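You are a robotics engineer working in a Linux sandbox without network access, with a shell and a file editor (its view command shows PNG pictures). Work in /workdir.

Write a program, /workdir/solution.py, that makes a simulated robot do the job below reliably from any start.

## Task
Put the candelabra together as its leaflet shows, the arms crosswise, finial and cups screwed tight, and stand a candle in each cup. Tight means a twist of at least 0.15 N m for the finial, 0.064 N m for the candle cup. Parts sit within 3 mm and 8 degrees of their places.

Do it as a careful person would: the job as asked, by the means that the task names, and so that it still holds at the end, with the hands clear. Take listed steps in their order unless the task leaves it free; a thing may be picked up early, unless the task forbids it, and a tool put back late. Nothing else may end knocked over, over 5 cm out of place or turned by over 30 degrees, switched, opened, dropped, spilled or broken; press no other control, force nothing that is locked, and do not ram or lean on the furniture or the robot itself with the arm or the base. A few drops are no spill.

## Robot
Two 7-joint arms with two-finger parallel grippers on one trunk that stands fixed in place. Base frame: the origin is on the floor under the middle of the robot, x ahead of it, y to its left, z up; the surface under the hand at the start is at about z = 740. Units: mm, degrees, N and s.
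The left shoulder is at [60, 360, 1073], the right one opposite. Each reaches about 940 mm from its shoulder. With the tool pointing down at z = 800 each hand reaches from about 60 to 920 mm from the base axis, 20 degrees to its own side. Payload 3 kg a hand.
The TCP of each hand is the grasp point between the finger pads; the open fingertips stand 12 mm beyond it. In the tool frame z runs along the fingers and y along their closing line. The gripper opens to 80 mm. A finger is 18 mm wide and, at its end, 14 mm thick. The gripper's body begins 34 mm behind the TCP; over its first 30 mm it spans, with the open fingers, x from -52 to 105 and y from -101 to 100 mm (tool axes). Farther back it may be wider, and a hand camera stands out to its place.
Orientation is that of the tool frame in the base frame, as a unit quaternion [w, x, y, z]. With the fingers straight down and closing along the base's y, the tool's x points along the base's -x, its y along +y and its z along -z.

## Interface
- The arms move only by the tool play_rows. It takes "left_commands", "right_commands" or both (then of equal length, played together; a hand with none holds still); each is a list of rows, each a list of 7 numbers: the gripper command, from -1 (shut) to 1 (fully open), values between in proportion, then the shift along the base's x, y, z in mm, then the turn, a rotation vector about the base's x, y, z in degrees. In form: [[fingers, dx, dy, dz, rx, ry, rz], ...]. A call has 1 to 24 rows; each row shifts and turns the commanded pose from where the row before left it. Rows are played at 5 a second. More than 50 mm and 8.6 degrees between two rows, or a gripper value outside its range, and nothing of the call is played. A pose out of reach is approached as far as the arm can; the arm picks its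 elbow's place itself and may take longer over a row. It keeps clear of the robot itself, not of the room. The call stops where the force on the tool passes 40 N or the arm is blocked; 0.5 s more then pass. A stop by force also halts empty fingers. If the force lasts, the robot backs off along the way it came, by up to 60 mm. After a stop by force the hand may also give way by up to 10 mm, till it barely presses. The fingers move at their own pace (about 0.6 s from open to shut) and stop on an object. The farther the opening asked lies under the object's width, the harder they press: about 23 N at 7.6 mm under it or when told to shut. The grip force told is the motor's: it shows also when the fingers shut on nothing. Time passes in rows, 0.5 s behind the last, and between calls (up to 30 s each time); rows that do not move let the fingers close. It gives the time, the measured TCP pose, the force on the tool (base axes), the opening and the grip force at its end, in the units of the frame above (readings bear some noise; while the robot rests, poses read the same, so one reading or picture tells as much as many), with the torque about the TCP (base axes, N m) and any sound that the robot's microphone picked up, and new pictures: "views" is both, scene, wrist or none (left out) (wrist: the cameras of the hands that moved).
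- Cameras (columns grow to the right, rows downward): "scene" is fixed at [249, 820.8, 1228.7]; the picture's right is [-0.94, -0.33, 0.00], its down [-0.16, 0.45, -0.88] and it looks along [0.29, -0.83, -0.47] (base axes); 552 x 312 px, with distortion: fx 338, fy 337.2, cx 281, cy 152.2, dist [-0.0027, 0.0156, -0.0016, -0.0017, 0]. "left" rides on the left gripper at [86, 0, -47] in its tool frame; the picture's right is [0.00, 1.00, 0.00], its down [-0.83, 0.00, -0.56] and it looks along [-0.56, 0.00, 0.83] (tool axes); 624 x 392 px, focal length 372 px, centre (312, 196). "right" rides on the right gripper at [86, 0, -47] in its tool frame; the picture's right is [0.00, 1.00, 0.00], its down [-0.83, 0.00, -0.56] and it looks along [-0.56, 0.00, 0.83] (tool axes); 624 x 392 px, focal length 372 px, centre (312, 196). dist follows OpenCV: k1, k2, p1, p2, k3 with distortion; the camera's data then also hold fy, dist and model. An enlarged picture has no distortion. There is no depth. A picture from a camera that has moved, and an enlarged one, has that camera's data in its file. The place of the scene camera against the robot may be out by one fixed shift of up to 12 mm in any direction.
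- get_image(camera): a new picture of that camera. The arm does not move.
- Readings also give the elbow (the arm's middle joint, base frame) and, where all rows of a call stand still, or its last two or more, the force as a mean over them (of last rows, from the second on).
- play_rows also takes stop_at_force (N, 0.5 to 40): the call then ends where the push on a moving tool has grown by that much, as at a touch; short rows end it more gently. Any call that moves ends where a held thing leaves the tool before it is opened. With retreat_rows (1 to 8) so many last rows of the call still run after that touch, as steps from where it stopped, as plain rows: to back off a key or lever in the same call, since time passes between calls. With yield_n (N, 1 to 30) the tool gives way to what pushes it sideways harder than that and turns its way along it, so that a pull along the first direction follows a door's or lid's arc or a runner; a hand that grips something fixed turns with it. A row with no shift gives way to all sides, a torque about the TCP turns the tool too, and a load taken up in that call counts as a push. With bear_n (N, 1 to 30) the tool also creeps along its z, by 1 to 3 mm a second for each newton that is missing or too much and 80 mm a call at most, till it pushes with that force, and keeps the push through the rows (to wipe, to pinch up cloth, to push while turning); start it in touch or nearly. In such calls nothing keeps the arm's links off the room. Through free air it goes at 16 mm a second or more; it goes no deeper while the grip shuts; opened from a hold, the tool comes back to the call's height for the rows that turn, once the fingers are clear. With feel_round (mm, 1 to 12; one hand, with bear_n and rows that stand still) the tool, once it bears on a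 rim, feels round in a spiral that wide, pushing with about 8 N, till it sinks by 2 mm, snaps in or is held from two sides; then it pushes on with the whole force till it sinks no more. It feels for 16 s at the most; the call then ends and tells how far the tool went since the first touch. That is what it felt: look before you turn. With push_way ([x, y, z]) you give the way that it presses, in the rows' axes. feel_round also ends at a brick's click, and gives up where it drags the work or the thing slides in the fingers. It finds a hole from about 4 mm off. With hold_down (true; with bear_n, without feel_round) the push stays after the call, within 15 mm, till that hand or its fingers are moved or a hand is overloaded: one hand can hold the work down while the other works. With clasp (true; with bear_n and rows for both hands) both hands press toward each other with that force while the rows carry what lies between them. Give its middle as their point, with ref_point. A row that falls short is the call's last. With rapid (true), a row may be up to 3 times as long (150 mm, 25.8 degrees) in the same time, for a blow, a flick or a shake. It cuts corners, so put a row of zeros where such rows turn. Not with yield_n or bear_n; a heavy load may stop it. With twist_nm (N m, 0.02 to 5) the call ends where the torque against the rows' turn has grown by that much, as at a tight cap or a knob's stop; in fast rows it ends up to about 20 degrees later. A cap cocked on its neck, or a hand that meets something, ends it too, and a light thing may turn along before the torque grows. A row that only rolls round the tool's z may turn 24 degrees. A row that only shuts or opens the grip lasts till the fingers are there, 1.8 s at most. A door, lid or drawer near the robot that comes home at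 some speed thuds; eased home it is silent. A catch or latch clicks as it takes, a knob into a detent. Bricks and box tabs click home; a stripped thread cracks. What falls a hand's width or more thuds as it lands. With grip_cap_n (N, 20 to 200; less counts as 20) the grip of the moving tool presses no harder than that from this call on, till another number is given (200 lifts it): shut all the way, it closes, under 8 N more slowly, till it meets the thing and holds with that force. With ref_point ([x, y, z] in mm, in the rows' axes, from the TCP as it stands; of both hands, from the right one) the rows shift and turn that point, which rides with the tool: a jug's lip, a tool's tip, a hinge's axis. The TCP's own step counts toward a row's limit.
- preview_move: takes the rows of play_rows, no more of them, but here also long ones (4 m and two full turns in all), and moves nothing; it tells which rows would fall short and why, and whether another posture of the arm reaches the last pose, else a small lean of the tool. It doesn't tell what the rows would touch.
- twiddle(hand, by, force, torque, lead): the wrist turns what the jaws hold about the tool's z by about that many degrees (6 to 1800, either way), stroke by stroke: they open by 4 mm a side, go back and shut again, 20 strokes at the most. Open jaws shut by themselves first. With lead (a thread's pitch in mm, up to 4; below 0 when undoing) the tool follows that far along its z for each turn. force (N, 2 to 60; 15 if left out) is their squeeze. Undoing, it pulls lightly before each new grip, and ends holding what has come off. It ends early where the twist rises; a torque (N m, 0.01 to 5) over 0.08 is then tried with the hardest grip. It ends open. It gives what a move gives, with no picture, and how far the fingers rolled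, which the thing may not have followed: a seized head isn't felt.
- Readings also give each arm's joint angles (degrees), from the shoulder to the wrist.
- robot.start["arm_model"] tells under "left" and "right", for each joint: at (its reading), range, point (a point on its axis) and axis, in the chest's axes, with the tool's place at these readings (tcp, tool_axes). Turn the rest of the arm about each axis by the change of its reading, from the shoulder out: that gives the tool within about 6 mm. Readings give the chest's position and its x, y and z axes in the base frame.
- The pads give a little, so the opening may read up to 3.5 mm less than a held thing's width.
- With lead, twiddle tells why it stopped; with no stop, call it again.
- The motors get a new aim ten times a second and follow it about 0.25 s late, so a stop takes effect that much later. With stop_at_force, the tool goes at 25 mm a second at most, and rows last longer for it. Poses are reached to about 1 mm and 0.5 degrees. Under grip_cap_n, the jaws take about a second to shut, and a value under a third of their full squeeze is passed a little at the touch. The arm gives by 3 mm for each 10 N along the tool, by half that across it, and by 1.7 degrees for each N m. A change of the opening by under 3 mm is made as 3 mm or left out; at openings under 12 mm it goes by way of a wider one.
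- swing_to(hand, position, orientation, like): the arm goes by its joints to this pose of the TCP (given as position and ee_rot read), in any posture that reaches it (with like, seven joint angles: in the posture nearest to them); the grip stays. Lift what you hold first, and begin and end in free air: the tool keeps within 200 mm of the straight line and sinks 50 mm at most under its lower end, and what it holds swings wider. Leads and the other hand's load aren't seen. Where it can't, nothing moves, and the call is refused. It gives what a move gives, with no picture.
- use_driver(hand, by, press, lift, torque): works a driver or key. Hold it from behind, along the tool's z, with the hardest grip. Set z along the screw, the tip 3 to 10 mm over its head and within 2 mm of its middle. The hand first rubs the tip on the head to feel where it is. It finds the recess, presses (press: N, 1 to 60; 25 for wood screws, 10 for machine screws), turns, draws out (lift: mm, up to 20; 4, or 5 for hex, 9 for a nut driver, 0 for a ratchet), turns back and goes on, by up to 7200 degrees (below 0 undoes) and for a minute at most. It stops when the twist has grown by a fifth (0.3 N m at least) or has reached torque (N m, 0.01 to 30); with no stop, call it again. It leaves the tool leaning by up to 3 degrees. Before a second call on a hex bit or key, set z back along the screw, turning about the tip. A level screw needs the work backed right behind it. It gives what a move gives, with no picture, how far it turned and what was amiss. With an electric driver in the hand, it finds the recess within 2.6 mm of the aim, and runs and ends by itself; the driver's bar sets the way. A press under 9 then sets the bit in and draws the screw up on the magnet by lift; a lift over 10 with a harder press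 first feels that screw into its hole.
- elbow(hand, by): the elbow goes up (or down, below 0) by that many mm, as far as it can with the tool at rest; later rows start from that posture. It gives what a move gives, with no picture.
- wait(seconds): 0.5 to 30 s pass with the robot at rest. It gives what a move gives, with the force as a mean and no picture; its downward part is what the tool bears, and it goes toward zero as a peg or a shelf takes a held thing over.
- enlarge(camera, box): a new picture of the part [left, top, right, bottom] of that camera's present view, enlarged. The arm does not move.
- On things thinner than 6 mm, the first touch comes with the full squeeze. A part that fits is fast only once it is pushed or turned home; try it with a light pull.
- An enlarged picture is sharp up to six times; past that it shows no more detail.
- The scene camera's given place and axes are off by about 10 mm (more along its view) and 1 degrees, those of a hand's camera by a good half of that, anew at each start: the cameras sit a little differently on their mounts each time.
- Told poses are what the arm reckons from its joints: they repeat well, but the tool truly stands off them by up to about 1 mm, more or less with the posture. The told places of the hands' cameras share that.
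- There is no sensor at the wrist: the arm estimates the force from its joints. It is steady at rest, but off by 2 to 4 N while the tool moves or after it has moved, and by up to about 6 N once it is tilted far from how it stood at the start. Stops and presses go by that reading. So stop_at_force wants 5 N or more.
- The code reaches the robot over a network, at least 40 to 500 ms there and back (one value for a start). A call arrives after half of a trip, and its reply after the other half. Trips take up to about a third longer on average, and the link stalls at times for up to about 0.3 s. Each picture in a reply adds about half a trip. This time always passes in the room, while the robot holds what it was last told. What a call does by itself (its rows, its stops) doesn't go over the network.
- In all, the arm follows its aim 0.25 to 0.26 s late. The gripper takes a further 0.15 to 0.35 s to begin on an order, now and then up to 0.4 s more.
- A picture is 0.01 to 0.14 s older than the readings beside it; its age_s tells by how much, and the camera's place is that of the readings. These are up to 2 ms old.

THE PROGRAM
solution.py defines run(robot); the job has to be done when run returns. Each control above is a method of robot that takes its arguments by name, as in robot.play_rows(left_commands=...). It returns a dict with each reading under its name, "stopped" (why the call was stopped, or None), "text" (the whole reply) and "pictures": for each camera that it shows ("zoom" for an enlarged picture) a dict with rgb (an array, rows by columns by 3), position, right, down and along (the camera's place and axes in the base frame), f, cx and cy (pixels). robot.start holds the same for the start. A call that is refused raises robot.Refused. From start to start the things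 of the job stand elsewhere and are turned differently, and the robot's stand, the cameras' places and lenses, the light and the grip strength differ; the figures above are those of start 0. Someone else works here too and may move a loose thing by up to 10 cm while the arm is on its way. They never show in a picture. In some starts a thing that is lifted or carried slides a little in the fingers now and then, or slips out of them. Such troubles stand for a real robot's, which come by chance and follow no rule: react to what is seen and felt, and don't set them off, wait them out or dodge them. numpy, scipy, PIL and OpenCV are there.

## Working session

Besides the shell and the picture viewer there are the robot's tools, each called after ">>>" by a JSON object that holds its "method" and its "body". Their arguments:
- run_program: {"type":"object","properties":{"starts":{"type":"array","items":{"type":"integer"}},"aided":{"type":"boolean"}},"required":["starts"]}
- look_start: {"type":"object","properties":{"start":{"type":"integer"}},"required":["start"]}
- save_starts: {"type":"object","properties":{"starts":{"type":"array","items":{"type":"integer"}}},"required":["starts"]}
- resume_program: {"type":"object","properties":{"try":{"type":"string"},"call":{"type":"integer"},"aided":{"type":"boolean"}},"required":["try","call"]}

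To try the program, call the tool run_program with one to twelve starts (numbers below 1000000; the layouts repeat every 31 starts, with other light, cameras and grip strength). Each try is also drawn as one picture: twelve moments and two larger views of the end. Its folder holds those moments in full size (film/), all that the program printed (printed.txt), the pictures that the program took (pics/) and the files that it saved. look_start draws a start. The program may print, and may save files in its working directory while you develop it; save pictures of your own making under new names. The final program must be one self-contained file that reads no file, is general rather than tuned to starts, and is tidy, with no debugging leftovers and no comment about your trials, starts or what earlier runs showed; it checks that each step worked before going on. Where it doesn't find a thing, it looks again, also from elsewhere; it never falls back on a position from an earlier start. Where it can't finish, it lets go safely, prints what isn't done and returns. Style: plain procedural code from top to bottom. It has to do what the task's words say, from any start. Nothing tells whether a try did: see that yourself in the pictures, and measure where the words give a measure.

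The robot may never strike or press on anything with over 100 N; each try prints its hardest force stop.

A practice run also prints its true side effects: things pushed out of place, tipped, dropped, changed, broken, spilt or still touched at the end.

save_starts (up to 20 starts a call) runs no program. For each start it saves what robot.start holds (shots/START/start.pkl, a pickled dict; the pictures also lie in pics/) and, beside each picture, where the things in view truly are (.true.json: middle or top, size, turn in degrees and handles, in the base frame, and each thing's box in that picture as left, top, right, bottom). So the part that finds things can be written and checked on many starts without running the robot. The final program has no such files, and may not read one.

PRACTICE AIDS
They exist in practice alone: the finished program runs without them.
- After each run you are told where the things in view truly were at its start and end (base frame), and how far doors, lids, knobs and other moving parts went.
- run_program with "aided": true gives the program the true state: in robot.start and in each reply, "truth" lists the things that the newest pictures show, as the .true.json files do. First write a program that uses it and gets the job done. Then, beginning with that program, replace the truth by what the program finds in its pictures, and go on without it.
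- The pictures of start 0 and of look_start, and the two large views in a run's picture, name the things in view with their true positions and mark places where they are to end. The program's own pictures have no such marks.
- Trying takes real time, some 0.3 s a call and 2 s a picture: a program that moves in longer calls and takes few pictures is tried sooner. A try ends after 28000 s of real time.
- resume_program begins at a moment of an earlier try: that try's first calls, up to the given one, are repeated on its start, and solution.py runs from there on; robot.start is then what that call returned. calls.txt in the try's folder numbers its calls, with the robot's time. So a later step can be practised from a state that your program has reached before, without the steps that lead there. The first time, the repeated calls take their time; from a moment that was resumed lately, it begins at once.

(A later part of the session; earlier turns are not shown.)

```bash
cd /workdir; cat src/a_head.py src/b_shapes.py src/c_fit.py
```

```text
"""Assembles the candelabra: bell cover, long arm, bead, short arm, collar, finial, cups, candles.

The hand cameras survey the table, and the parts' shapes are fitted to the edges in their pictures.
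The foot is stood where both hands reach it. Each part is then taken after a close look, lowered onto
its place by touch, screwed tight if it has a thread, and checked. After a setback (a part that has
slipped, was moved or does not go on) the robot looks again and plans anew.

Units are mm and degrees. A pose is a 4 x 4 matrix. A thing's own frame has its origin in the
middle of its underside and z along its axis; an arm runs along its own x.
"""
import cv2
import numpy as np
from scipy import ndimage
from scipy.optimize import least_squares
from scipy.spatial.transform import Rotation

TABLE = 740.0
UP = np.array([0.0, 0.0, 1.0])
HANDS = ("left", "right")

state = {}


# ---------------------------------------------------------------- poses

def turn(vector):
    """The rotation matrix of a rotation vector in degrees."""
    return cv2.Rodrigues(np.radians(np.asarray(vector, float)))[0]


def turn_vector(rotation):
    return np.degrees(Rotation.from_matrix(rotation).as_rotvec())


def make_pose(position, rotation=np.eye(3)):
    pose = np.eye(4)
    pose[:3, :3] = rotation
    pose[:3, 3] = position
    return pose


def inverse(pose):
    return make_pose(-pose[:3, :3].T @ pose[:3, 3], pose[:3, :3].T)


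def apply(pose, points):
    return np.asarray(points, float) @ pose[:3, :3].T + pose[:3, 3]


def shifted(pose, step):
    return make_pose(pose[:3, 3] + step, pose[:3, :3])


def wrap(angle, period=360.0):
    return (angle + period / 2) % period - period / 2


def heading(vector):
    return np.degrees(np.arctan2(vector[1], vector[0]))


def way(angle):
    return np.array([np.cos(np.radians(angle)), np.sin(np.radians(angle)), 0.0])


def angle_between(a, b):
    return np.degrees(np.arccos(np.clip(np.dot(a, b), -1, 1)))


def tool_axes(yaw, pitch=0.0, roll=0.0):
    """Fingers down, the camera looking toward yaw; pitch lifts the fingers that way."""
    return turn([0, 0, yaw]) @ turn([0, -pitch, 0]) @ turn([roll, 0, 0]) @ np.diag([-1.0, 1.0, -1.0])


def tool_yaw(pose):
    return heading(pose[:3, 1]) - 90.0


# ---------------------------------------------------------------- shapes
# A shape is a list of convex pieces, each a set of corner points.

def ring(radius, z, count=40, x=0.0):
    a = (np.arange(count) + 0.5) * 2 * np.pi / count
    return np.stack([x + radius * np.cos(a), radius * np.sin(a), np.full(count, float(z))], 1)


def lathe(*profiles, count=40, x=0.0):
    """Turned pieces, each from a convex list of (radius, height)."""
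    return [np.vstack([ring(r, z, count, x) for r, z in profile]) for profile in profiles]


def block(xs, ys, zs):
    return np.array([[x, y, z] for x in xs for y in ys for z in zs], float)


def arm_shape(span, tube):
    """A hub, and on each side a tube along the points (x, z) and a dish with its stud."""
    pieces = lathe([(14.5, 0), (14.5, 13.2), (13.7, 14)])
    around = ring(4.7, 0, 16)
    for side in (-1, 1):
        pieces += lathe([(9.0, 0), (9.0, 12)], [(22.0, 12), (22.0, DISH_TOP)],
                        [(2.9, DISH_TOP), (2.9, 21), (2.0, 22)], x=side * span)
        hoops = [around[:, [2, 0, 1]] + [side * x, 0, z] for x, z in tube]
        pieces += [np.vstack(pair) for pair in zip(hoops, hoops[1:])]
    return pieces


SPAN = {"long arm": 100.0, "short arm": 64.0}
DISH_TOP = 14.0
SHAPE = {
    "foot": lathe([(64, 0), (64, 16), (60, 20)], count=72),
    "post": (lathe([(7.07, 20), (7.07, 127), (5.7, 128)], count=4)
             + lathe([(2.9, 128), (2.9, 143.8), (2.0, 145)], count=24)),
    "bell cover": lathe([(27.6, 0), (27.6, 3), (22.4, 10), (15.5, 17)], [(15.5, 17), (12.5, 25)],
                        [(12.5, 25), (13.6, 36)]),
    "long arm": arm_shape(100, [(12, 7), (26, 9), (44, 17.5), (52, 19), (62, 17.3), (84, 8.2), (94, 7)]),
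    "bead": lathe([(10.7, 0), (15.3, 5), (18.1, 11), (18.9, 18), (18.1, 25), (15.3, 31), (10.7, 36)]),
    "short arm": arm_shape(64, [(12, 7), (58, 7)]),
    "collar": lathe([(11.8, 0), (15.4, 3.3), (15.4, 9), (11.8, 12.2)]),
    "finial": lathe([(12.2, 0), (12.2, 3.5), (8.7, 9.4)], [(8.7, 9.4), (8.7, 16.4)],
                    [(9.6, 16.4), (13.5, 22.8), (13.5, 35.6), (0.1, 49.3)]),
    "cup": lathe([(12.2, 0), (12.2, 11)], [(17, 11), (20, 13.7), (21.4, 18), (21.7, 37.5), (21.1, 39)]),
    "candle": lathe([(18, 0), (18, 43)]),
    "leaflet": [np.vstack([block((0, 190), (-210, 210), (0, 5)), block((125,), (-210, 210), (262,))])],
}
CORNERS = {kind: np.vstack(pieces) for kind, pieces in SHAPE.items()}
HEIGHT = {kind: corners[:, 2].max() for kind, corners in CORNERS.items()}
RADIUS = {kind: np.hypot(corners[:, 0], corners[:, 1]).max() for kind, corners in CORNERS.items()}
MATERIAL = {"foot": "dark", "bead": "dark", "candle": "wax", "leaflet": "wax"}
COUNT = {"foot": 1, "bell cover": 1, "long arm": 1, "bead": 1, "short arm": 1, "collar": 1, "finial": 1,
         "cup": 4, "candle": 4}
BORE = 7.8

# The tilts at which a part can rest, and the lean from which it falls upright by itself.
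TILTS = {"bell cover": (0, 113), "bead": (0, 90), "collar": (0, 90), "finial": (0, 90), "cup": (0, 57, 90, 180),
         "candle": (0, 90, 180)}
SAFE_LEAN = {"bell cover": 30, "bead": 9, "collar": 40}


def finger_shape(opening, margin):
    inner = opening / 2 - 3 - margin
    return [np.vstack([block((-9 - margin, 9 + margin), (side * inner, side * (opening / 2 + thick + margin)), (z,))
                       for thick, z in ((14, 10.5 + margin), (26, -34))]) for side in (-1, 1)]


def middle(kind, pose):
    return apply(pose, [0, 0, HEIGHT[kind] / 2])


def tilt(pose):
    return angle_between(pose[:3, 2], UP)


def upright(kind, pose):
    """Whether a thing stands as it will on the candelabra; an arm does not if one end lies on something."""
    return tilt(pose) < (4 if kind in SPAN else 20)


def floor_under(kind, pose):
    """The height of the table, or of the foot's top for a round brass part that has fallen onto it."""
    posts = [thing for thing in state["things"] if thing["kind"] == "post" and kind in TILTS and kind not in MATERIAL]
    on_foot = any(np.linalg.norm((middle(kind, pose) - post["pose"][:3, 3])[:2]) < 60 for post in posts)
    return TABLE + HEIGHT["foot"] * on_foot


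def grounded(kind, pose):
    """The pose raised or lowered till the thing touches what is under it."""
    lowest = apply(pose, CORNERS["foot" if kind == "post" else kind])[:, 2].min()
    return shifted(pose, UP * (floor_under(kind, pose) - lowest))


def resting(kind, spot, yaw=0.0, lean=0.0):
    """The pose on the table with the middle over spot, the axis leaning toward yaw."""
    rotation = turn([0, 0, yaw]) @ turn([0, lean, 0])
    return grounded(kind, make_pose([*spot[:2], TABLE] - rotation[:, 2] * HEIGHT[kind] / 2, rotation))


def settled(kind, pose):
    """The pose in which a thing comes to rest when it is let go near the table."""
    lean = min(TILTS.get(kind, (0,)), key=lambda lean: abs(lean - tilt(pose)))
    return resting(kind, middle(kind, pose), heading(pose[:3, 2] if 0 < lean < 180 else pose[:3, 0]), lean)

# ---------------------------------------------------------------- fitting shapes to pictures

def camera_pose(view):
    return view["tool"] @ state["mount"][view["hand"]]


def project(view, camera, points):
    local = apply(inverse(camera), points)
    return view["f"] * local[..., :2] / np.maximum(local[..., 2:], 1.0) + view["centre"]


def ground_point(view, pixel, z):
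    """Where the rays through pixels meet the height z."""
    camera = camera_pose(view)
    rays = (np.asarray(pixel, float) - view["centre"]) / view["f"] @ camera[:3, :2].T + camera[:3, 2]
    return camera[:3, 3] + rays * (z - camera[2, 3]) / np.minimum(rays[..., 2:], -1e-3)


def draw(view, pieces, pose, mask=None):
    """Paints the silhouette of a shape into a mask of the picture's size."""
    if mask is None:
        mask = np.zeros(view["rgb"].shape[:2], np.uint8)
    camera = inverse(pose) @ camera_pose(view)
    for piece in pieces:
        if np.min((piece - camera[:3, 3]) @ camera[:3, 2]) > 8:
            hull = cv2.convexHull(np.rint(project(view, camera, piece) * 16).astype(np.int32))
            cv2.fillConvexPoly(mask, hull, 1, shift=4)
    return mask


def outline(view, camera, pieces, count):
    """About count points on a shape's silhouette, with their outward normals in the picture.

    The camera's pose and the points are in the shape's own frame.
    """
    starts, ends, hulls = [], [], []
    for piece in pieces:
        if np.min((piece - camera[:3, 3]) @ camera[:3, 2]) > 8:
            flat = project(view, camera, piece)
            order = cv2.convexHull(flat.astype(np.float32), returnPoints=False)[:, 0]
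            starts.append(piece[order])
            ends.append(piece[np.roll(order, -1)])
            hulls.append(flat[order])
    if not hulls:
        return np.zeros((0, 3)), np.zeros((0, 2))
    starts, ends = np.vstack(starts), np.vstack(ends)
    sides = project(view, camera, ends) - project(view, camera, starts)
    lengths = np.linalg.norm(sides, axis=1) + 1e-9
    run = np.cumsum(lengths)
    spacing = max(1.0, run[-1] / count)
    marks = np.arange(spacing / 2, run[-1], spacing)
    side = np.searchsorted(run, marks)
    share = 1 - (run[side] - marks) / lengths[side]
    points = starts[side] + (ends[side] - starts[side]) * share[:, None]
    normals = sides[side][:, ::-1] * [1, -1] / lengths[side, None]
    beyond = project(view, camera, points) + 0.6 * normals
    free = np.ones(len(points), bool)
    for hull in hulls if len(hulls) > 1 else ():
        outward = (np.roll(hull, -1, 0) - hull)[:, ::-1] * [1, -1]
        free &= (beyond @ outward.T - np.sum(hull * outward, 1)).max(1) > 0
    return points[free], normals[free]


def sample(image, pixels):
    pixels = pixels.astype(np.float32)
    return cv2.remap(image, pixels[..., 0], pixels[..., 1], cv2.INTER_LINEAR, borderMode=cv2.BORDER_REPLICATE)


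def find_edges(view, material, pixels, normals, reach):
    """Along each normal: how far off the best edge of that material lies, and how clear it is."""
    step = max(0.5, reach / 14)
    half = int(round(max(1.0, step) / step))
    side = 2 * half
    span = int(np.ceil(reach / step))
    offsets = np.arange(-span - side - 1, span + side + 2) * step
    line = pixels[:, None] + offsets[None, :, None] * normals[:, None]
    across = 0.8 * normals[:, None, ::-1] * [1, -1]
    colour = (sample(view["rgb"], line - across) + sample(view["rgb"], line + across)) / 2
    at = np.arange(side, len(offsets) - side)
    inner, outer = colour[:, at - side], colour[:, at + side]
    contrast = np.log((inner.sum(2) + 25) / (outer.sum(2) + 25))
    if material == "brass":
        signal, clear = colour @ [1, 0, -1], (brassiness(inner) - brassiness(outer)) / 0.2
    elif material == "dark":
        signal, clear = -colour.sum(2), -contrast / 0.3
    else:
        signal, clear = colour.sum(2), contrast / 0.2
    slope = signal[:, at - half] - signal[:, at + half]
    if material == "shaded":
        slope, clear = np.abs(slope), np.abs(clear) * 1.6
    clear = np.clip(clear, 0, 1)
    response = slope * clear * np.exp(-0.5 * (offsets[at] / reach) ** 2)
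    peak = (slope[:, 1:-1] >= slope[:, :-2]) & (slope[:, 1:-1] >= slope[:, 2:])
    best = np.argmax(response[:, 1:-1] * peak, 1) + 1
    row = np.arange(len(best))
    a, b, c = slope[row, best - 1], slope[row, best], slope[row, best + 1]
    fine = np.clip(0.5 * (a - c) / np.minimum(a - 2 * b + c, -1e-6), -0.5, 0.5)
    return offsets[at[best]] + fine * step, clear[row, best] * peak[row, best - 1]


def brassiness(colour):
    return (colour[..., 0] - colour[..., 2]) / (colour[..., 0] + colour[..., 2] + 12.0)


def match_outline(view, camera, pieces, material, reach):
    """Outline points of a shape with normals, the pixels where its edges were found, and weights."""
    points, normals = outline(view, camera, pieces, min(70 + 40 * len(pieces), 600))
    pixels = project(view, camera, points)
    height, width = view["hidden"].shape
    shown = np.all((pixels > 2) & (pixels < [width - 3, height - 3]), 1)
    column, row = np.rint(pixels[shown]).astype(int).T
    shown[shown] = view["hidden"][row, column] == 0
    points, normals, pixels = points[shown], normals[shown], pixels[shown]
    zoom = np.maximum(0.45 * view["f"] / np.linalg.norm(points - camera[:3, 3], axis=1), 1.0)
    offsets, weights = np.zeros(0), np.zeros(0)
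    if len(points):
        offsets, weights = find_edges(view, material, pixels, normals * zoom[:, None], reach)
    return {"points": points, "normals": normals, "found": pixels + (offsets * zoom)[:, None] * normals,
            "weights": weights, "zoom": zoom, "shown": shown}


def match_edges(view, kind, pose, reach, extra=()):
    """Matches a thing's outline. Close by, in the hand's shadow, wax and bead may be lighter or darker than the table.

    The bead is nearly a ball, so its black bore is matched too.
    """
    camera = inverse(pose) @ camera_pose(view)
    shaded = kind in ("candle", "bead") and np.linalg.norm(camera[:3, 3]) < 230
    material = "shaded" if shaded else MATERIAL.get(kind, "brass")
    match = match_outline(view, camera, [*SHAPE[kind], *extra], material, reach)
    face = HEIGHT[kind] * (camera[2, 3] > 0)
    if kind == "bead" and not 0 < camera[2, 3] < face and 3 * abs(camera[2, 3] - face) > np.hypot(*camera[:2, 3]):
        bore = match_outline(view, camera, [ring(BORE, face)], "dark", reach)
        match = {name: np.concatenate([match[name], bore[name]]) for name in match}
    return dict(match, shown=match["shown"].mean() if len(match["shown"]) else 0.0)


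def misfit(view, camera, pose, match):
    pixels = project(view, inverse(pose) @ camera, match["points"])
    return np.sum((pixels - match["found"]) * match["normals"], 1) / match["zoom"]


def nudged(pose, change, pivot):
    """The pose shifted by change[:3] and turned by change[3:] about a point of its own."""
    rotation = turn(change[3:]) @ pose[:3, :3]
    return make_pose(apply(pose, pivot) + change[:3] - rotation @ pivot, rotation)


def robust_solve(residuals, weights, slack, offset, scale):
    """The change that best removes the residuals, outliers aside; offset + change is held to slack."""
    free = np.flatnonzero(slack > 0)
    base = residuals(np.zeros(len(slack)))
    slopes = np.stack([(residuals(0.01 * np.eye(len(slack))[i]) - base) / 0.01 for i in free], 1)
    step = np.zeros(len(free))
    for _ in range(6):
        trust = weights / (1 + ((base + slopes @ step) / scale) ** 2) ** 2
        normal = slopes.T @ (slopes * trust[:, None]) + np.diag(slack[free] ** -2.0)
        step = -np.linalg.solve(normal, slopes.T @ (trust * base) + offset[free] / slack[free] ** 2)
    change = np.zeros(len(slack))
    change[free] = step
    return change


def narrowing(reach):
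    return [reach * 0.6 ** i for i in range(9) if reach * 0.6 ** i > 2.0] + [2.0, 2.0]


def fit(views, kind, pose, slack, reach=6.0, extra=()):
    """Fits a thing's pose, with the extra pieces that it carries, to the edges in the views.

    slack tells how far it may shift along and turn about the base's x, y and z; 0 is not at all,
    and None for z keeps it on the table. Returns the pose, the share of its visible outline that
    lies on edges, and the largest share that one view shows.
    """
    on_table = slack[2] is None
    slack, total = np.array([value or 0.0 for value in slack]), np.zeros(6)
    cameras = [camera_pose(view) for view in views]

    def moved(change):
        result = nudged(pose, change, UP * HEIGHT[kind] / 2)
        return grounded(kind, result) if on_table else result

    def residuals(change):
        result = moved(change)
        return np.concatenate([misfit(v, c, result, m) for v, c, m in zip(views, cameras, matches)])

    for width in narrowing(reach):
        matches = [match_edges(view, kind, pose, width, extra) for view in views]
        weights = np.concatenate([match["weights"] for match in matches])
        shown = max(match["shown"] for match in matches)
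        if weights.sum() < 8:
            return pose, 0.0, shown
        change = robust_solve(residuals, weights, slack, total, 0.6 * width)
        errors = residuals(change)
        pose, total = moved(change), total + change
    return pose, float(np.mean((np.abs(errors) < 1.2) & (weights > 0.4))), shown


def table_slack(kind, pose):
    """How a thing that rests on the table can be off."""
    lying, lean = 45 < tilt(pose) < 150, 15 * (kind in SPAN and not upright(kind, pose))
    return [30, 30, None, lean, lean, 20 * (lying or kind in SPAN or kind in ("post", "leaflet"))]


def masked(view, *subjects, spared=()):
    """The view with the fingers marked as hidden, and all known things that cover or look like the subjects."""
    hidden = draw(view, finger_shape(view["opening"], state["doubt"]), view["tool"])
    held = state["held"].get(view["hand"])

    def place(thing):
        return view["tool"] @ thing["grip"] if thing is held else thing["pose"]

    def distance(thing):
        return np.linalg.norm(middle(thing["kind"], place(thing)) - camera_pose(view)[:3, 3])

    for thing in state["things"]:
        backdrop = (subjects and MATERIAL.get(subjects[0]["kind"]) != MATERIAL.get(thing["kind"])
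                    and (thing["kind"] in ("foot", "leaflet") or distance(thing) > distance(subjects[0])))
        if not backdrop and not among(thing, (*subjects, *spared)):
            draw(view, SHAPE[thing["kind"]], place(thing), hidden)
    return dict(view, hidden=cv2.dilate(hidden, np.ones((5, 5), np.uint8)))


def among(thing, things):
    return any(thing is other for other in things)


def in_sight(view, kind, pose):
    pixels = project(view, camera_pose(view), apply(pose, CORNERS[kind][::7]))
    return np.mean(np.all((pixels > 0) & (pixels < view["rgb"].shape[1::-1]), 1)) > 0.3


def calibrate(views, things, reach, shift=8.0, swivel=0.6):
    """Adjusts how the cameras sit on the hands together with the places of the things."""
    pairs = [(masked(view, thing), i) for view in views for i, thing in enumerate(things)
             if in_sight(view, thing["kind"], thing["pose"])]
    slack = np.concatenate([([shift] * 3 + [swivel] * 3) * 2]
                           + [[value or 0 for value in table_slack(t["kind"], t["pose"])] for t in things])
    total = np.zeros(len(slack))

    def adjusted(change):
        change = change.reshape(-1, 6)
        mounts = {hand: nudged(state["mount"][hand], step, np.zeros(3)) for hand, step in zip(HANDS, change)}
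        return mounts, [nudged(thing["pose"], step, np.zeros(3)) if step.any() else thing["pose"]
                        for thing, step in zip(things, change[2:])]

    def residuals(change):
        mounts, poses = adjusted(change)
        return np.concatenate([misfit(view, view["tool"] @ mounts[view["hand"]], poses[i], match)
                               for (view, i), match in zip(pairs, matches)])

    for width in narrowing(reach):
        matches = [match_edges(view, things[i]["kind"], things[i]["pose"], width) for view, i in pairs]
        weights = np.concatenate([match["weights"] for match in matches])
        change = robust_solve(residuals, weights, slack, total, 0.6 * width)
        state["mount"], poses = adjusted(change)
        total += change
        for thing, pose in zip(things, poses):
            thing["pose"] = pose
```

```bash
cd /workdir; cat src/d_arm.py src/e_find.py
```

```text
# ---------------------------------------------------------------- moving the arms

SHOULDER = {"left": np.array([60.0, 360.0, 1073.0]), "right": np.array([60.0, -360.0, 1073.0])}
SIDE = {"left": 1.0, "right": -1.0}
WRIST_MIDDLE = {"left": -45.0, "right": 45.0}
WRIST_RANGE = 162.0
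UPPER_ARM, FOREARM = 326.6, 392.8
NEAREST, FARTHEST = 262.0, 715.5
PARK = {hand: make_pose([440, 420 * SIDE[hand], 1070], tool_axes(-90 * SIDE[hand])) for hand in HANDS}
OTHER = {"left": "right", "right": "left"}


class Setback(Exception):
    """A step went wrong in a way that calls for a new look and a new plan."""


class Slip(Setback):
    """A held thing has left the fingers."""


def note(reply):
    state["reply"] = reply
    return reply


def reading(hand, name):
    return state["reply"][f"{hand}_{name}"]


def measured(hand):
    w, x, y, z = reading(hand, "ee_rot")
    return make_pose(reading(hand, "position"), Rotation.from_quat([x, y, z, w]).as_matrix())


def unit(vectors):
    return vectors / np.maximum(np.linalg.norm(vectors, axis=-1, keepdims=True), 1e-9)


def dot(a, b):
    return np.sum(a * b, -1, keepdims=True)


def posture(hand, poses):
    """The elbow-up posture for each tool pose.

    Returns the reach used, the last joint's angle, the elbow, the ways along the forearm and from
    the wrist to the tool's axis, and how far the wrist is bent down and sideways.
    """
    along = poses[:, :3, 2]
    flange = poses[:, :3, 3] - 207 * along
    radial = unit((flange - SHOULDER[hand]) * [1, 1, 0])
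    outward = radial + UP * dot(along, radial)
    for _ in range(6):
        offset = unit(outward - along * dot(outward, along))
        wrist = flange - 88 * offset
        reach = np.linalg.norm(wrist - SHOULDER[hand], axis=1)
        line = (wrist - SHOULDER[hand]) / reach[:, None]
        above = unit(UP - line * line[:, 2:])
        bend = np.arccos(np.clip((reach ** 2 + FOREARM ** 2 - UPPER_ARM ** 2) / (2 * reach * FOREARM), -1, 1))[:, None]
        dip = bend + np.radians(12.1)
        lead, over = line * np.cos(dip) - above * np.sin(dip), line * np.sin(dip) + above * np.cos(dip)
        down = -dot(along, over)
        outward = lead * np.where(down < 0, -1, 1) + 0.1 * over * dot(lead, along)
    last = np.degrees(np.arctan2(-dot(offset, poses[:, :3, 1]), -dot(offset, poses[:, :3, 0])))[:, 0]
    elbow = wrist - FOREARM * (line * np.cos(bend) - above * np.sin(bend))
    return {"reach": reach, "last": wrap(last - WRIST_MIDDLE[hand]), "elbow": elbow, "lead": lead, "offset": offset,
            "down": down[:, 0], "sideways": np.abs(dot(along, np.cross(line, above)))[:, 0]}


def strain(hand, poses):
    """For each tool pose: 0 if it is easy for the arm, rising to 1 where it is out of reach."""
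    arm = posture(hand, poses)
    apart = np.linalg.norm(poses[:, :2, 3] - PARK[OTHER[hand]][:2, 3], axis=1)
    limits = [(arm["reach"] - FARTHEST) / 50, (NEAREST - arm["reach"]) / 40, (np.abs(arm["last"]) - WRIST_RANGE) / 20,
              (-0.35 - arm["down"]) / 0.4, np.minimum(0.2 - arm["down"], arm["sideways"] - 0.15) / 0.15,
              (-250 - SIDE[hand] * poses[:, 1, 3]) / 40, (220 - apart) / 30,
              (state["table"]["right"] + 165 - arm["elbow"][:, 1]) / 25, (arm["elbow"][:, 1] - 520) / 25]
    return np.maximum(np.max(limits, 0) + 1, 0)


def tool_angles(hand, pose):
    """Yaw, pitch and roll of a tool pose, the yaw on the side that the last joint allows."""
    yaw, pitch, roll = Rotation.from_matrix(pose[:3, :3] @ np.diag([-1.0, 1.0, -1.0])).as_euler("ZYX", degrees=True)
    about = heading(pose[:3, 3] - SHOULDER[hand]) + WRIST_MIDDLE[hand] + posture(hand, pose[None])["last"][0]
    return np.array([about + wrap(yaw - about), -pitch, roll])


def between(hand, start, goal, mm=30.0, degrees=7.5):
    """Evenly spaced poses from start (left out) to goal."""
    first, last = tool_angles(hand, start), tool_angles(hand, goal)
    size = max(np.linalg.norm(goal[:3, 3] - start[:3, 3]) / mm, np.abs(last - first).sum() / degrees)
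    return [make_pose(start[:3, 3] + (goal[:3, 3] - start[:3, 3]) * share, tool_axes(*first + (last - first) * share))
            for share in np.linspace(0, 1, int(np.ceil(size - 1e-6)) + 1)[1:]]


def backed(pose, distance):
    """The tool pose drawn back along the fingers."""
    return shifted(pose, -distance * pose[:3, 2])


def empty(hand):
    """Whether the fingers have lost what they held. They may have shut on the post or a stud instead."""
    return reading(hand, "grip_width") < (4 if state["held"][hand]["kind"] == "post" else 15)


def play(hand, poses, **options):
    """Moves the tool through the poses. Returns why it was stopped, or None."""
    fingers = state["opening"][hand] / 40 - 1
    for first in range(0, len(poses), 24):
        part = poses[first:first + 24]
        rows = [[float(v) for v in (fingers, *(b[:3, 3] - a[:3, 3]), *turn_vector(b[:3, :3] @ a[:3, :3].T))]
                for a, b in zip([state["aim"][hand]] + part, part)]
        reply = note(state["robot"].play_rows(**{f"{hand}_commands": rows}, **options))
        stopped = reply["stopped"] or ("out of reach" if "out of reach" in reply["text"] else None)
        state["aim"][hand] = measured(hand) if stopped else part[-1]
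        if hand in state["held"] and ("left the tool" in reply["text"] or empty(hand)):
            raise Slip(f"the {state['held'][hand]['kind']} slipped out of the fingers")
        if stopped:
            return stopped
    return None


def joint_pose(hand, joints):
    """The tool's pose at these joint angles."""
    model, pose = state["model"][hand], make_pose(state["reply"]["chest position"])
    for axis, point, change in zip(model["axis"], model["point"], np.subtract(joints, model["at"])):
        rotation = turn(np.multiply(axis, change))
        pose = pose @ make_pose(point - rotation @ point, rotation)
    return pose @ make_pose(model["tcp"], np.transpose(model["tool_axes"]))


def raise_elbow(hand):
    """Brings back an elbow that has wandered sideways, in steps that barely move the tool."""
    pose = state["aim"][hand]
    x, y, z, w = Rotation.from_matrix(pose[:3, :3]).as_quat()
    lowest, highest = np.transpose(state["model"][hand]["range"])

    def error(angles, third):
        gap = inverse(pose) @ joint_pose(hand, angles)
        return [*gap[:3, 3], *4 * turn_vector(gap[:3, :3]), angles[2] - third]

    for _ in range(3):
        joints = np.array(reading(hand, "joint angles"))
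        for share in (0.0, 0.5, 0.75) if abs(joints[2]) > 8 else ():
            goal = least_squares(error, joints, args=(share * joints[2],)).x
            stray = np.linalg.norm(error((joints + goal) / 2, 0)[:6])
            if stray < 5 and np.all((lowest + 4 < goal) & (goal < highest - 4)):
                break
        else:
            return
        try:
            reply = note(state["robot"].swing_to(hand=hand, position=pose[:3, 3].tolist(), orientation=[w, x, y, z],
                                                 like=goal.tolist()))
        except state["robot"].Refused:
            return
        trace("elbow", joints[2], reading(hand, "joint angles")[2], np.abs(reading(hand, "joint angles") - goal).max())
        if reply["stopped"]:
            state["aim"][hand] = measured(hand)
            raise Setback(reply["stopped"])
        if abs(reading(hand, "joint angles")[2] - joints[2]) < 2:
            return


def follow(hand, path):
    """Moves the tool along a path through free air. Any swing or turn sends the elbow wandering, so it goes in legs."""
    poses = [state["aim"][hand]] + path
    swings = np.abs(np.diff([heading(pose[:3, 3] - SHOULDER[hand]) for pose in poses]))
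    turns = np.abs(np.diff([tool_angles(hand, pose) for pose in poses], axis=0)) @ [0.3, 0.6, 0.6]
    swept = np.cumsum(swings + turns)
    legs = int(np.ceil(swept[-1] / 25 + 1e-6))
    ends = [int(np.searchsorted(swept, swept[-1] * leg / legs)) + 1 for leg in range(1, legs)] + [len(path)]
    for first, last in zip([0] + ends, ends):
        stopped = play(hand, path[first:last] + path[last - 1:last])
        if stopped:
            raise Setback(stopped)
        raise_elbow(hand)


def glide(hand, goal, mm=25.0):
    """Moves the tool straight to a goal nearby."""
    stopped = play(hand, (between(hand, state["aim"][hand], goal, mm) or [goal]) + [goal])
    if stopped:
        raise Setback(stopped)


def sweep(hand, goal):
    """Moves the tool straight to the goal, high above the table."""
    follow(hand, between(hand, state["aim"][hand], goal, 40) or [goal])


def settle(hand, goal):
    """Brings the tool to the goal nearby and takes out what the arm falls short."""
    glide(hand, goal, 10)
    for _ in range(2):
        error = goal[:3, 3] - measured(hand)[:3, 3]
        if 0.25 < np.linalg.norm(error) < 4:
            play(hand, [shifted(state["aim"][hand], error)] * 2)


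def feel(hand, step, mm=3.0, force=7.0):
    """Shifts the tool slowly by step, stopping at a touch. Returns how much of the way is left."""
    start = measured(hand)[:3, 3]
    goal = shifted(state["aim"][hand], step)
    play(hand, between(hand, state["aim"][hand], goal, mm) + [goal], stop_at_force=force)
    return np.dot(start + step - measured(hand)[:3, 3], unit(step))


def set_fingers(hand, opening):
    state["opening"][hand] = opening
    play(hand, [state["aim"][hand]])
    return reading(hand, "grip_width")


def make_view(hand, picture):
    """A hand camera's picture. Its pose is reckoned from the tool's, as that is what the arm is steered by."""
    rgb = np.asarray(picture["rgb"], np.float32)
    if hand not in state["mount"]:
        axes = Rotation.from_matrix(np.transpose([picture["right"], picture["down"], picture["along"]])).as_matrix()
        state["mount"][hand] = inverse(measured(hand)) @ make_pose(picture["position"], axes)
        state["gain"][hand] = 100 / np.median(rgb[:280].reshape(-1, 3), 0)
    return {"hand": hand, "tool": measured(hand), "opening": reading(hand, "grip_width"), "f": picture["f"],
            "rgb": rgb * state["gain"][hand], "centre": np.array([picture["cx"], picture["cy"]]) - 0.5}


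def look(hand):
    note(state["robot"].wait(seconds=0.5))
    return make_view(hand, state["robot"].get_image(camera=hand)["pictures"][hand])


# ---------------------------------------------------------------- finding things

def least_support(kind):
    """The share of a thing's outline that has to lie on edges for it to be believed."""
    return {"brass": 0.55, "dark": 0.45, "wax": 0.38}[MATERIAL.get(kind, "brass")]


def from_above(view, image, xs, ys, z):
    """An image laid onto the plane at height z, rows along x; NaN where that is not shown."""
    grid = np.stack([*np.meshgrid(xs, ys, indexing="ij"), np.full((len(xs), len(ys)), z)], -1)
    pixels = project(view, camera_pose(view), grid)
    shown = np.all((pixels > 0) & (pixels < np.subtract(image.shape[1::-1], 1)), -1)
    flat = sample(image, pixels)
    flat[~shown | (sample(view["hidden"], pixels) > 0)] = np.nan
    return flat


def find_room(views):
    """Notes the table's edges, where it meets the bluer wall and floor, and the leaflet."""
    xs, ys = np.arange(200.0, 1100.0, 4), np.arange(-800.0, 800.0, 4)
    views = [masked(view) for view in views]
    layers = np.ma.masked_invalid([from_above(view, view["rgb"], xs, ys, TABLE) for view in views])
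    top = np.ma.median(layers, axis=0)
    light = np.ma.log(top.mean(2) + 5)
    plain = (np.ma.where((brassiness(top) > -0.06) & (light > 3.4), 1.0, -1.0)).filled(0)
    across = np.cumsum(plain[(xs > 400) & (xs < 740)].sum(0))
    along = np.cumsum(plain[:, np.abs(ys) < 350].sum(1)[xs < 500][::-1])
    state["table"] = {"right": ys[np.argmin(across)], "left": ys[np.argmax(across)],
                      "front": xs[xs < 500][::-1][np.argmax(along)]}
    white = (light > np.ma.median(light) + 0.25).filled(False).astype(float)
    band = ndimage.uniform_filter(white, (6, 105))
    rise = (np.roll(band, -3, 0) - np.roll(band, 3, 0)) * (np.abs(ys) < 300)
    row, column = np.unravel_index(np.argmax(rise[10:-10]), rise[10:-10].shape)
    if rise[row + 10, column] > 0.4:
        pose = make_pose([xs[row + 10], ys[column], TABLE])
        state["things"].append({"kind": "leaflet", "fixed": True,
                                "pose": fit(views, "leaflet", pose, table_slack("leaflet", pose), 12)[0]})


def on_table(spot, margin=0.0):
    table = state["table"]
    for thing in state["things"]:
        if thing["kind"] == "leaflet":
            depth, across, _ = apply(inverse(thing["pose"]), [*spot[:2], TABLE])
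            if depth > -margin - 10 and abs(across) < 220 + margin:
                return False
    return min(spot[0] - table["front"], 1050 - spot[0], spot[1] - table["right"], table["left"] - spot[1]) > margin


def rests(kind, yaw, upset):
    """The ways a thing may rest, as (yaw, lean); all but the finial stand upright unless upset."""
    if kind in SPAN and upset:
        return [(yaw, lean) for lean in range(-40, 41, 10)]
    leans = TILTS.get(kind, (0,)) if upset or kind == "finial" else (0,)
    return [(yaw + step, lean) for lean in leans for step in (range(0, 360, 45) if 0 < lean < 180 else (0,))]


def extent(view, patch):
    """Where a patch of the picture lies over the table: its middle, how far it spreads lengthwise, and which way."""
    spots = ground_point(view, np.argwhere(patch)[:, ::-1], TABLE + 14)[:, :2]
    spread, axes = np.linalg.eigh(np.cov(spots.T))
    return spots.mean(0), np.sqrt(spread[1]), heading(axes[:, 1])


def brass_guesses(view, kinds, upset):
    """For each patch of brass, the kinds and poses whose silhouettes cover it best."""
    shown = view["hidden"] == 0
    smooth = cv2.GaussianBlur(view["rgb"], (0, 0), 0.8)
    brass = brassiness(smooth) > np.where(smooth[..., 0] > 190, 0.13, 0.24)
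    brass = ndimage.binary_fill_holes(cv2.morphologyEx(brass.astype(np.uint8), cv2.MORPH_CLOSE, np.ones((3, 3))))
    labels, _ = ndimage.label(brass & shown)
    guesses = []
    for label in np.flatnonzero(np.bincount(labels.ravel())[1:] > 90) + 1:
        patch = labels == label
        centre, spread, lengthwise = extent(view, patch)
        if not on_table(centre, -20):
            continue
        tried = []
        for kind in kinds:
            if (kind in SPAN) != (spread > 36):
                continue
            for yaw, lean in rests(kind, lengthwise, upset):
                pose, propped = resting(kind, centre, yaw, lean), kind in SPAN and lean != 0
                for _ in range(2 + propped):
                    cover = (draw(view, SHAPE[kind], pose) > 0) & shown
                    overlap = np.count_nonzero(cover & patch) / np.count_nonzero(cover | patch)
                    if overlap < (0.03 if propped else 0.2):
                        break
                    drawn, _, drawn_way = extent(view, cover)
                    swivel = wrap(lengthwise - drawn_way, 180) * propped
                    pose = grounded(kind, nudged(pose, [*centre - drawn, 0, 0, 0, swivel], np.zeros(3)))
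                tried.append((overlap, kind, pose))
        tried.sort(key=lambda entry: -entry[0])
        guesses += [(kind, pose) for overlap, kind, pose in tried[:3] if overlap > max(0.5, tried[0][0] - 0.08)]
    return guesses


def blob_contrast(flat, radius):
    """How much higher a map is within a radius of each place than round it."""
    known, flat = np.isfinite(flat).astype(np.float32), np.nan_to_num(flat)
    weights = [cv2.GaussianBlur(known, (0, 0), share * radius) for share in (0.55, 1.2)]
    inner, outer = (cv2.GaussianBlur(flat, (0, 0), share * radius) / (weight + 1e-4)
                    for share, weight in zip((0.55, 1.2), weights))
    return (inner - outer) * (weights[0] > 0.4)


def rim_contrast(flat, radius):
    """How much of a circle round each place runs along an edge where the map falls outward."""
    slopes = np.nan_to_num(np.gradient(ndimage.uniform_filter(np.nan_to_num(flat), 2) + 0 * flat))
    slopes /= np.hypot(*slopes) + 0.04
    offsets = np.mgrid[-radius - 4:radius + 5, -radius - 4:radius + 5]
    distance = np.hypot(*offsets) + 1e-6
    band = np.exp(-0.5 * (distance - radius) ** 2)
    kernels = offsets / distance * band / band.sum()
    return -sum(cv2.filter2D(slope, -1, kernel) for slope, kernel in zip(slopes, kernels))


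def plain_guesses(view, kind, upset):
    """Places that are lighter (for wax) or darker than their surroundings at the thing's size."""
    step = 3.0
    xs, ys = np.arange(240.0, 1040.0, step), np.arange(-720.0, 640.0, step)
    light = np.log(view["rgb"].mean(2) + 8) * (1 if kind == "candle" else -1)
    light[brassiness(view["rgb"]) > 0.24] = np.nan
    flat = from_above(view, light, xs, ys, TABLE + {"foot": 12, "bead": 20, "candle": 40}[kind])
    radius = RADIUS[kind] / step
    contrast = rim_contrast(flat, round(radius)) if kind == "foot" else blob_contrast(flat, radius)
    peaks = np.argwhere((contrast > 0.05) & (contrast == ndimage.maximum_filter(contrast, int(1.6 * radius))))
    peaks = sorted(peaks, key=lambda peak: -contrast[tuple(peak)])
    spots = [(xs[i], ys[j]) for i, j in peaks if on_table((xs[i], ys[j]))]
    return [(kind, resting(kind, spot, yaw, lean)) for spot in spots[:COUNT[kind] + 4]
            for yaw, lean in rests(kind, 0, upset) if yaw < 180 and lean < 180]


def same_place(kind, pose, other_kind, other_pose):
    limit = 30 if kind in SPAN or other_kind in SPAN else 0.75 * (RADIUS[kind] + RADIUS[other_kind])
    return np.linalg.norm((middle(kind, pose) - middle(other_kind, other_pose))[:2]) < limit


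def same_rest(kind, pose, other, mm, degrees=25):
    apart = np.linalg.norm(middle(kind, pose) - middle(kind, other))
    return apart < mm and angle_between(pose[:3, 2], other[:3, 2]) <= degrees


def agreement(views, kind, pose, reach):
    """How well the views, each fitted by itself, bear a thing out; also the best of those fits."""
    fits = [fit([view], kind, pose, table_slack(kind, pose), reach) for view in views if in_sight(view, kind, pose)]
    votes = [shown * (support - least_support(kind)) for _, support, shown in fits]
    return (sum(votes), fits[np.argmax(votes)][0]) if fits else (0.0, pose)


def search(views, wanted, upset, least=0.1):
    """Looks for things that are not known yet; wanted tells how many of each kind. Returns those found."""
    spared = [thing for thing in state["things"] if thing["kind"] == "foot" or thing.get("doubtful")]
    for_brass = [masked(view, spared=spared) for view in views]
    for_others = [masked(view) for view in views]
    sightings = []
    for brass_view, other_view in zip(for_brass, for_others):
        guesses = brass_guesses(brass_view, [kind for kind in wanted if kind not in MATERIAL], upset)
        guesses += [guess for kind in wanted if kind in MATERIAL for guess in plain_guesses(other_view, kind, upset)]
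        for kind, pose in guesses:
            view = other_view if kind in MATERIAL else brass_view
            pose, support, shown = fit([view], kind, pose, table_slack(kind, pose), 14 if kind == "foot" else 9)
            if support > least_support(kind) and shown > 0.4 and on_table(middle(kind, pose), -10):
                sightings.append((support * shown, kind, pose))
    candidates = []
    for _, kind, pose in sorted(sightings, key=lambda entry: -entry[0]):
        mm = min(1.5 * RADIUS[kind], 30)
        if not any(other == kind and same_rest(kind, pose, at, mm) for _, at, other in candidates):
            views = for_others if kind in MATERIAL else for_brass
            score, pose = agreement(views, kind, pose, 3 + state["doubt"])
            if kind in SPAN and not upright(kind, pose):
                pose = fit(views, kind, pose, table_slack(kind, pose), 12)[0]
            candidates.append((score, settled(kind, pose) if upright(kind, pose) else pose, kind))
    found = []
    candidates = [(score * (0.6 if kind in MATERIAL and tilt(pose) > 20 else 1), pose, kind)
                  for score, pose, kind in candidates
                  if not any(other == kind and same_rest(kind, pose, *mirage) for other, *mirage in state["mirages"])]
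    for score, pose, kind in sorted(candidates, key=lambda entry: -entry[0]):
        beneath = things_of("leaflet") + (spared if floor_under(kind, pose) > TABLE else [])
        taken = any(same_place(kind, pose, thing["kind"], thing["pose"]) for thing in found + state["things"]
                    if thing["pose"][2, 3] < TABLE + 50 and not among(thing, beneath))
        if score > least and not taken and sum(thing["kind"] == kind for thing in found) < wanted[kind]:
            found.append({"kind": kind, "pose": pose, "fixed": False})
    return found
```

```bash
cd /workdir; sed -n 1,260p src/f_plan.py
```

```text
# ---------------------------------------------------------------- keeping clear
# The hand is a set of spheres (x, y, z, radius). What it could hit is a set of upright prisms
# (x, y, angle, half length, half width, rounding, top).

def spheres(radius, xs, ys, zs):
    points = block(xs, ys, zs)
    return np.column_stack([points, np.full(len(points), radius)])


BODY = np.vstack([spheres(10, (-14, 0, 14), np.linspace(-91, 91, 15), (-44,)),
                  spheres(27, (0,), np.linspace(-74, 74, 7), (-70,)),
                  spheres(10, (-14, 14), (-92, 92), (-62, -80)),
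                  spheres(12, (0,), (-90, -65, 65, 90), (-104,)),
                  spheres(6, (-46, -34), (-13, 0, 13), (-53, -81)),
                  spheres(5, (94,), (-10, 0, 10), (-56,)), spheres(18, (91,), (0,), (-69,)),
                  spheres(5, (104,), (-10, 10), (-71,)), spheres(10, (65,), (0,), (-82,)),
                  spheres(24, (-47,), (-47, 47), (-122,)), spheres(48, (0,), (0,), (-140, -175, -210, -250))])


def wrist_spheres(hand, poses):
    """Wrist and forearm with the bulge on their inner side, also as a wandering elbow would swing them."""
    arm, along = posture(hand, poses), poses[:, :3, 2]
    swing = np.radians(22 + 90 * np.minimum(arm["sideways"], 0.45) * (arm["down"] < 0.6))[:, None]
    centres = []
    for angle in (-swing, 0, swing):
        offset = arm["offset"] * np.cos(angle) + np.cross(along, arm["offset"]) * np.sin(angle)
        wrist = poses[:, :3, 3] - 207 * along - 88 * offset
        bulge = wrist - 75 * SIDE[hand] * np.cross(offset, along)
        centres += [wrist, (wrist + bulge) / 2, bulge, bulge - 90 * arm["lead"], wrist - 130 * arm["lead"] - 30 * UP]
    return np.stack(centres, 1), [56, 56, 56, 48, 60] * 3


def arm_spheres(hand, poses, opening, load=None):
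    """The spheres of fingers, hand, wrist and a held thing (its kind and its pose in the tool) for each pose."""
    local = [spheres(4, (-5, 5), (side * (opening / 2 + 4), side * (opening / 2 + thick - 4)), (z,))
             for side in (-1, 1) for z, thick in ((8, 14), (-2, 15), (-12, 19), (-22, 25), (-30, 26))] + [BODY]
    if load is not None:
        corners = CORNERS["foot" if load[0] == "post" else load[0]][::5]
        points = apply(load[1], np.vstack([corners, corners * [0.55, 0.55, 1]]))
        local.append(np.column_stack([points, np.ones(len(points))]))
    local = np.vstack(local)
    centres = np.einsum("nij,sj->nsi", poses[:, :3, :3], local[:, :3]) + poses[:, None, :3, 3]
    wrist, radii = wrist_spheres(hand, poses)
    return np.concatenate([centres, wrist], 1), np.concatenate([local[:, 3], radii])


def prisms_of(kind, pose):
    if kind == "leaflet":
        pieces = [block((0.46 * low, 195), (-212, 212), (low + 14,)) for low in range(0, 266, 14)]
    else:
        pieces = SHAPE[kind]
    rows = []
    for piece in pieces:
        points = apply(pose, piece).astype(np.float32)
        centre, radius = cv2.minEnclosingCircle(points[:, :2].copy())
        box_centre, (length, width), angle = cv2.minAreaRect(points[:, :2].copy())
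        if np.pi * radius ** 2 < length * width:
            rows.append((*centre, 0, 0, 0, radius, points[:, 2].max()))
        else:
            rows.append((*box_centre, angle, length / 2, width / 2, 0, points[:, 2].max()))
    return rows


def obstacles(without=(), planned=()):
    """The wall at the table's right, whatever stands beyond its left edge, and the things on it."""
    table = state["table"]
    rows = [(600, table["right"] - 496, 0, 900, 500, 0, 3000), (1150, table["left"] + 520, 0, 400, 500, 0, 1300),
            (600, table["left"] + 520, 0, 900, 500, 0, TABLE + 20)]
    skipped = [id(thing) for thing in [*without, *state["held"].values()]]
    skipped += [id(thing) for thing in things_of("foot") if id(thing.get("on")) in skipped]
    for thing in [*state["things"], *planned]:
        if id(thing) not in skipped:
            rows += prisms_of(thing["kind"], thing["pose"])
            if thing.get("lost"):
                rows.append((*thing["pose"][:2, 3], 0, 0, 0, 170, TABLE + 185))
    return np.array(rows, float)


def side_gaps(points, prisms):
    """The level distance from each point to each prism."""
    dx, dy = points[..., 0, None] - prisms[:, 0], points[..., 1, None] - prisms[:, 1]
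    cos, sin = np.cos(np.radians(prisms[:, 2])), np.sin(np.radians(prisms[:, 2]))
    along = np.maximum(np.abs(dx * cos + dy * sin) - prisms[:, 3], 0)
    across = np.maximum(np.abs(dy * cos - dx * sin) - prisms[:, 4], 0)
    return np.maximum(np.hypot(along, across) - prisms[:, 5], 0)


def near(prisms, pose):
    return prisms[side_gaps(pose[:3, 3], prisms) < (240 if pose[2, 2] < -0.99 else 480)]


def clearance(hand, poses, opening, prisms):
    """For each tool pose, how far hand and wrist stay from the prisms and the table, up to 12."""
    result = []
    for pose, centres, radii in ((pose, *arm_spheres(hand, pose[None], opening)) for pose in poses):
        close = near(prisms, pose)
        gaps = np.hypot(side_gaps(centres[0], close), np.maximum(centres[0, :, 2, None] - close[:, 6], 0))
        floor = centres[0, :, 2] - TABLE + np.where(radii == 4, 10.5, 4.0)
        result.append(min(np.min(np.minimum(gaps.min(1, initial=99), floor) - radii), 12.0))
    return np.array(result)


def lowest_heights(hand, poses, opening, load, prisms, margin):
    """For each tool pose, the least height at which it keeps the margin from everything, and from a stray part."""
    centres, radii = arm_spheres(hand, poses, opening, load)
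    heights = []
    for pose, points in zip(poses, centres):
        close = near(prisms, pose)
        room = (radii[:, None] + margin) ** 2 - side_gaps(points, close) ** 2
        lifts = np.where(room > 0, close[:, 6] + np.sqrt(np.abs(room)) - points[:, 2, None], -np.inf)
        over_strays = np.max(TABLE + HEIGHT["candle"] + margin + radii - points[:, 2])
        heights.append(pose[2, 3] + lifts.max(initial=over_strays))
    return np.array(heights)


def held_load(hand):
    thing = state["held"].get(hand)
    return thing and (thing["kind"], thing["grip"])


def detours(hand, start, goal):
    """Lists of stops from start to goal: straight, or with the turning done at one spot.

    Turning a slanted tool sends the elbow wandering, so that comes last and at a price.
    """
    half_way = (start[:3, 3] + goal[:3, 3]) / 2
    spots = (half_way, start[:3, 3], goal[:3, 3], [560, 230 * SIDE[hand], half_way[2]], [600, 0, half_way[2]])

    def turning(first, last):
        return [[start, make_pose(spot, first), make_pose(spot, last), goal] for spot in spots]

    plain = [[start, goal]] + turning(start[:3, :3], goal[:3, :3])
    if max(start[2, 2], goal[2, 2]) < -0.99:
        return [(0, stops) for stops in plain]
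    price = 2 * abs(tool_angles(hand, start)[0] - tool_angles(hand, goal)[0])
    downward = turning(tool_axes(tool_yaw(start)), tool_axes(tool_yaw(goal)))
    return sorted([(price, stops) for stops in plain] + [(40, stops) for stops in downward], key=lambda entry: entry[0])


def route(hand, start, goal, opening, load):
    """Tool poses from start to goal that rise over what is in the way, or None.

    They strain the arm little more, and come no nearer to a wall, than start or goal do.
    """
    prisms, ends = obstacles(), np.array([start, goal])
    centres, radii = arm_spheres(hand, ends, opening, load)
    gaps = np.min(side_gaps(centres, prisms) - radii[:, None], (0, 1))
    prisms[:, 5] += np.minimum(gaps - 24, 0) * (prisms[:, 6] > 1250)
    easy = max(1.1, strain(hand, ends).max() + 0.05)
    best_cost, best = np.inf, None
    for price, stops in detours(hand, start, goal):
        poses = np.array([start] + [pose for a, b in zip(stops, stops[1:]) for pose in between(hand, a, b, 16, 4)])
        heights = np.maximum(lowest_heights(hand, poses, opening, load, prisms, 18), min(start[2, 3], goal[2, 3]))
        heights = ndimage.maximum_filter1d(heights, 3, mode="nearest")
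        steps = np.arange(len(poses))
        tops = np.concatenate([heights, [start[2, 3], goal[2, 3]]])
        heights = np.max(tops - 12.0 * np.abs(steps[:, None] - np.concatenate([steps, steps[[0, -1]]])), 1)
        poses[:, 2, 3] = np.minimum(np.maximum.accumulate(heights), np.maximum.accumulate(heights[::-1])[::-1])
        rise, effort = heights.max() - max(start[2, 3], goal[2, 3]), strain(hand, poses).max()
        cost = price + rise + 2 * len(poses) + 1000 * max(effort - easy, 0)
        if heights.max() < 1200 and effort < easy + 0.15 and cost < best_cost:
            best_cost, best = cost, poses
            if rise < 130 and effort < easy:
                break
    if best is None:
        return None
    path = list(best[2:-1:2]) + [best[-1]]
    if best[0][2, 3] > start[2, 3] + 1:
        path = between(hand, start, best[0]) + [best[0]] + path
    if best[-1][2, 3] > goal[2, 3] + 1:
        path = path + [best[-1]] + between(hand, best[-1], goal)
    return path + [goal] * (not np.allclose(path[-1], goal))


def accessible(hand, pose, opening):
    """Whether the empty hand can get from its rest to the start of this grasp, and so also away from it."""
    return route(hand, PARK[hand], backed(pose, HOVER), opening, None) is not None


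def travel(hand, goal, opening=None):
    """Takes the tool to the goal, after the other hand has gone out of the way."""
    if goal is not PARK[hand] and not parked(OTHER[hand]):
        travel(OTHER[hand], PARK[OTHER[hand]], None if OTHER[hand] in state["held"] else 80)
    opening = state["opening"][hand] if opening is None else opening
    width, start = max(opening, reading(hand, "grip_width")), state["aim"][hand]
    for stops in ([start, goal], [start, PARK[hand], goal]):
        paths = [route(hand, a, b, width, held_load(hand)) for a, b in zip(stops, stops[1:])]
        if all(paths):
            state["opening"][hand] = opening
            raise_elbow(hand)
            for path in paths:
                follow(hand, path)
            return
    raise Setback(f"the {hand} hand finds no free way")


def parked(hand):
    return np.allclose(state["aim"][hand], PARK[hand], atol=5)


def lifted_clear(hand, pose, opening, margin=15.0):
    """The tool pose, raised as far as it takes to stand free."""
    height = lowest_heights(hand, pose[None], opening, held_load(hand), obstacles(), margin)[0]
    return shifted(pose, UP * max(height - pose[2, 3], 0))


# ---------------------------------------------------------------- choosing grasps and places

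# For each kind: the width that the fingers take, and the TCP's height on its axis when it is
# taken from above and when it is taken at a slant or lying.
GRASP = {"post": (10, 115, 115), "bell cover": (27, 39, 35), "long arm": (28, 14, 14), "bead": (38, 25, 20),
         "short arm": (28, 14, 14), "collar": (31, 13.5, 13.5), "finial": (26.6, 32, 28.5), "cup": (44, 35, 29),
         "candle": (36, 37, 31)}
SEAT = {"bell cover": 20, "long arm": 56, "bead": 70, "short arm": 106, "collar": 120, "finial": 132}
# For the topmost part on the post: the width and the TCP's height at which the whole is held by post, stud or finial.
STACK_GRASP = {"bead": (10, 120), "short arm": (6, 143), "collar": (6, 147), "finial": (26.6, 164)}
CUP_FLOOR = 17.0
HOVER = 60.0
PITCHES = (0, 15, 30, 38, 45, -15, -30, -38, -45, -52, -60)


def things_of(kind):
    return [thing for thing in state["things"] if thing["kind"] == kind]


def loose_things():
    return [thing for thing in state["things"] if not thing["fixed"]]


def post_place(kind):
    """A part's pose on the post; the short arm lies across the long one."""
    return make_pose(UP * SEAT[kind], turn(UP * 90 * (kind == "short arm")))


def cup_place(arm, end):
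    return make_pose([end * SPAN[arm], 0, DISH_TOP])


def finished(site):
    """The whole candelabra on a foot that stands at site, in the order of building."""
    parts = [("foot", site), ("post", site)]
    parts += [(kind, site @ post_place(kind)) for kind in SEAT]
    cups = [pose @ cup_place(kind, end) for kind, pose in parts if kind in SPAN for end in (1, -1)]
    parts += [("cup", pose) for pose in cups] + [("candle", shifted(pose, UP * CUP_FLOOR)) for pose in cups]
    return [{"kind": kind, "pose": pose} for kind, pose in parts]


def footprint(kind, pose):
    """Centres of discs that cover a thing from above, and their radius."""
    if kind in SPAN:
        return apply(pose, block(np.linspace(-1, 1, 5) * SPAN[kind], (0,), (0,))), 22.0
    return middle(kind, pose)[None], RADIUS["foot" if kind == "post" else kind] + 8.0 * (tilt(pose) > 45)


def in_the_way(site):
    """The loose things that would be hard to take once the parts before them stand at site."""
    prisms, crowding = [], []
    for part in finished(site):
```

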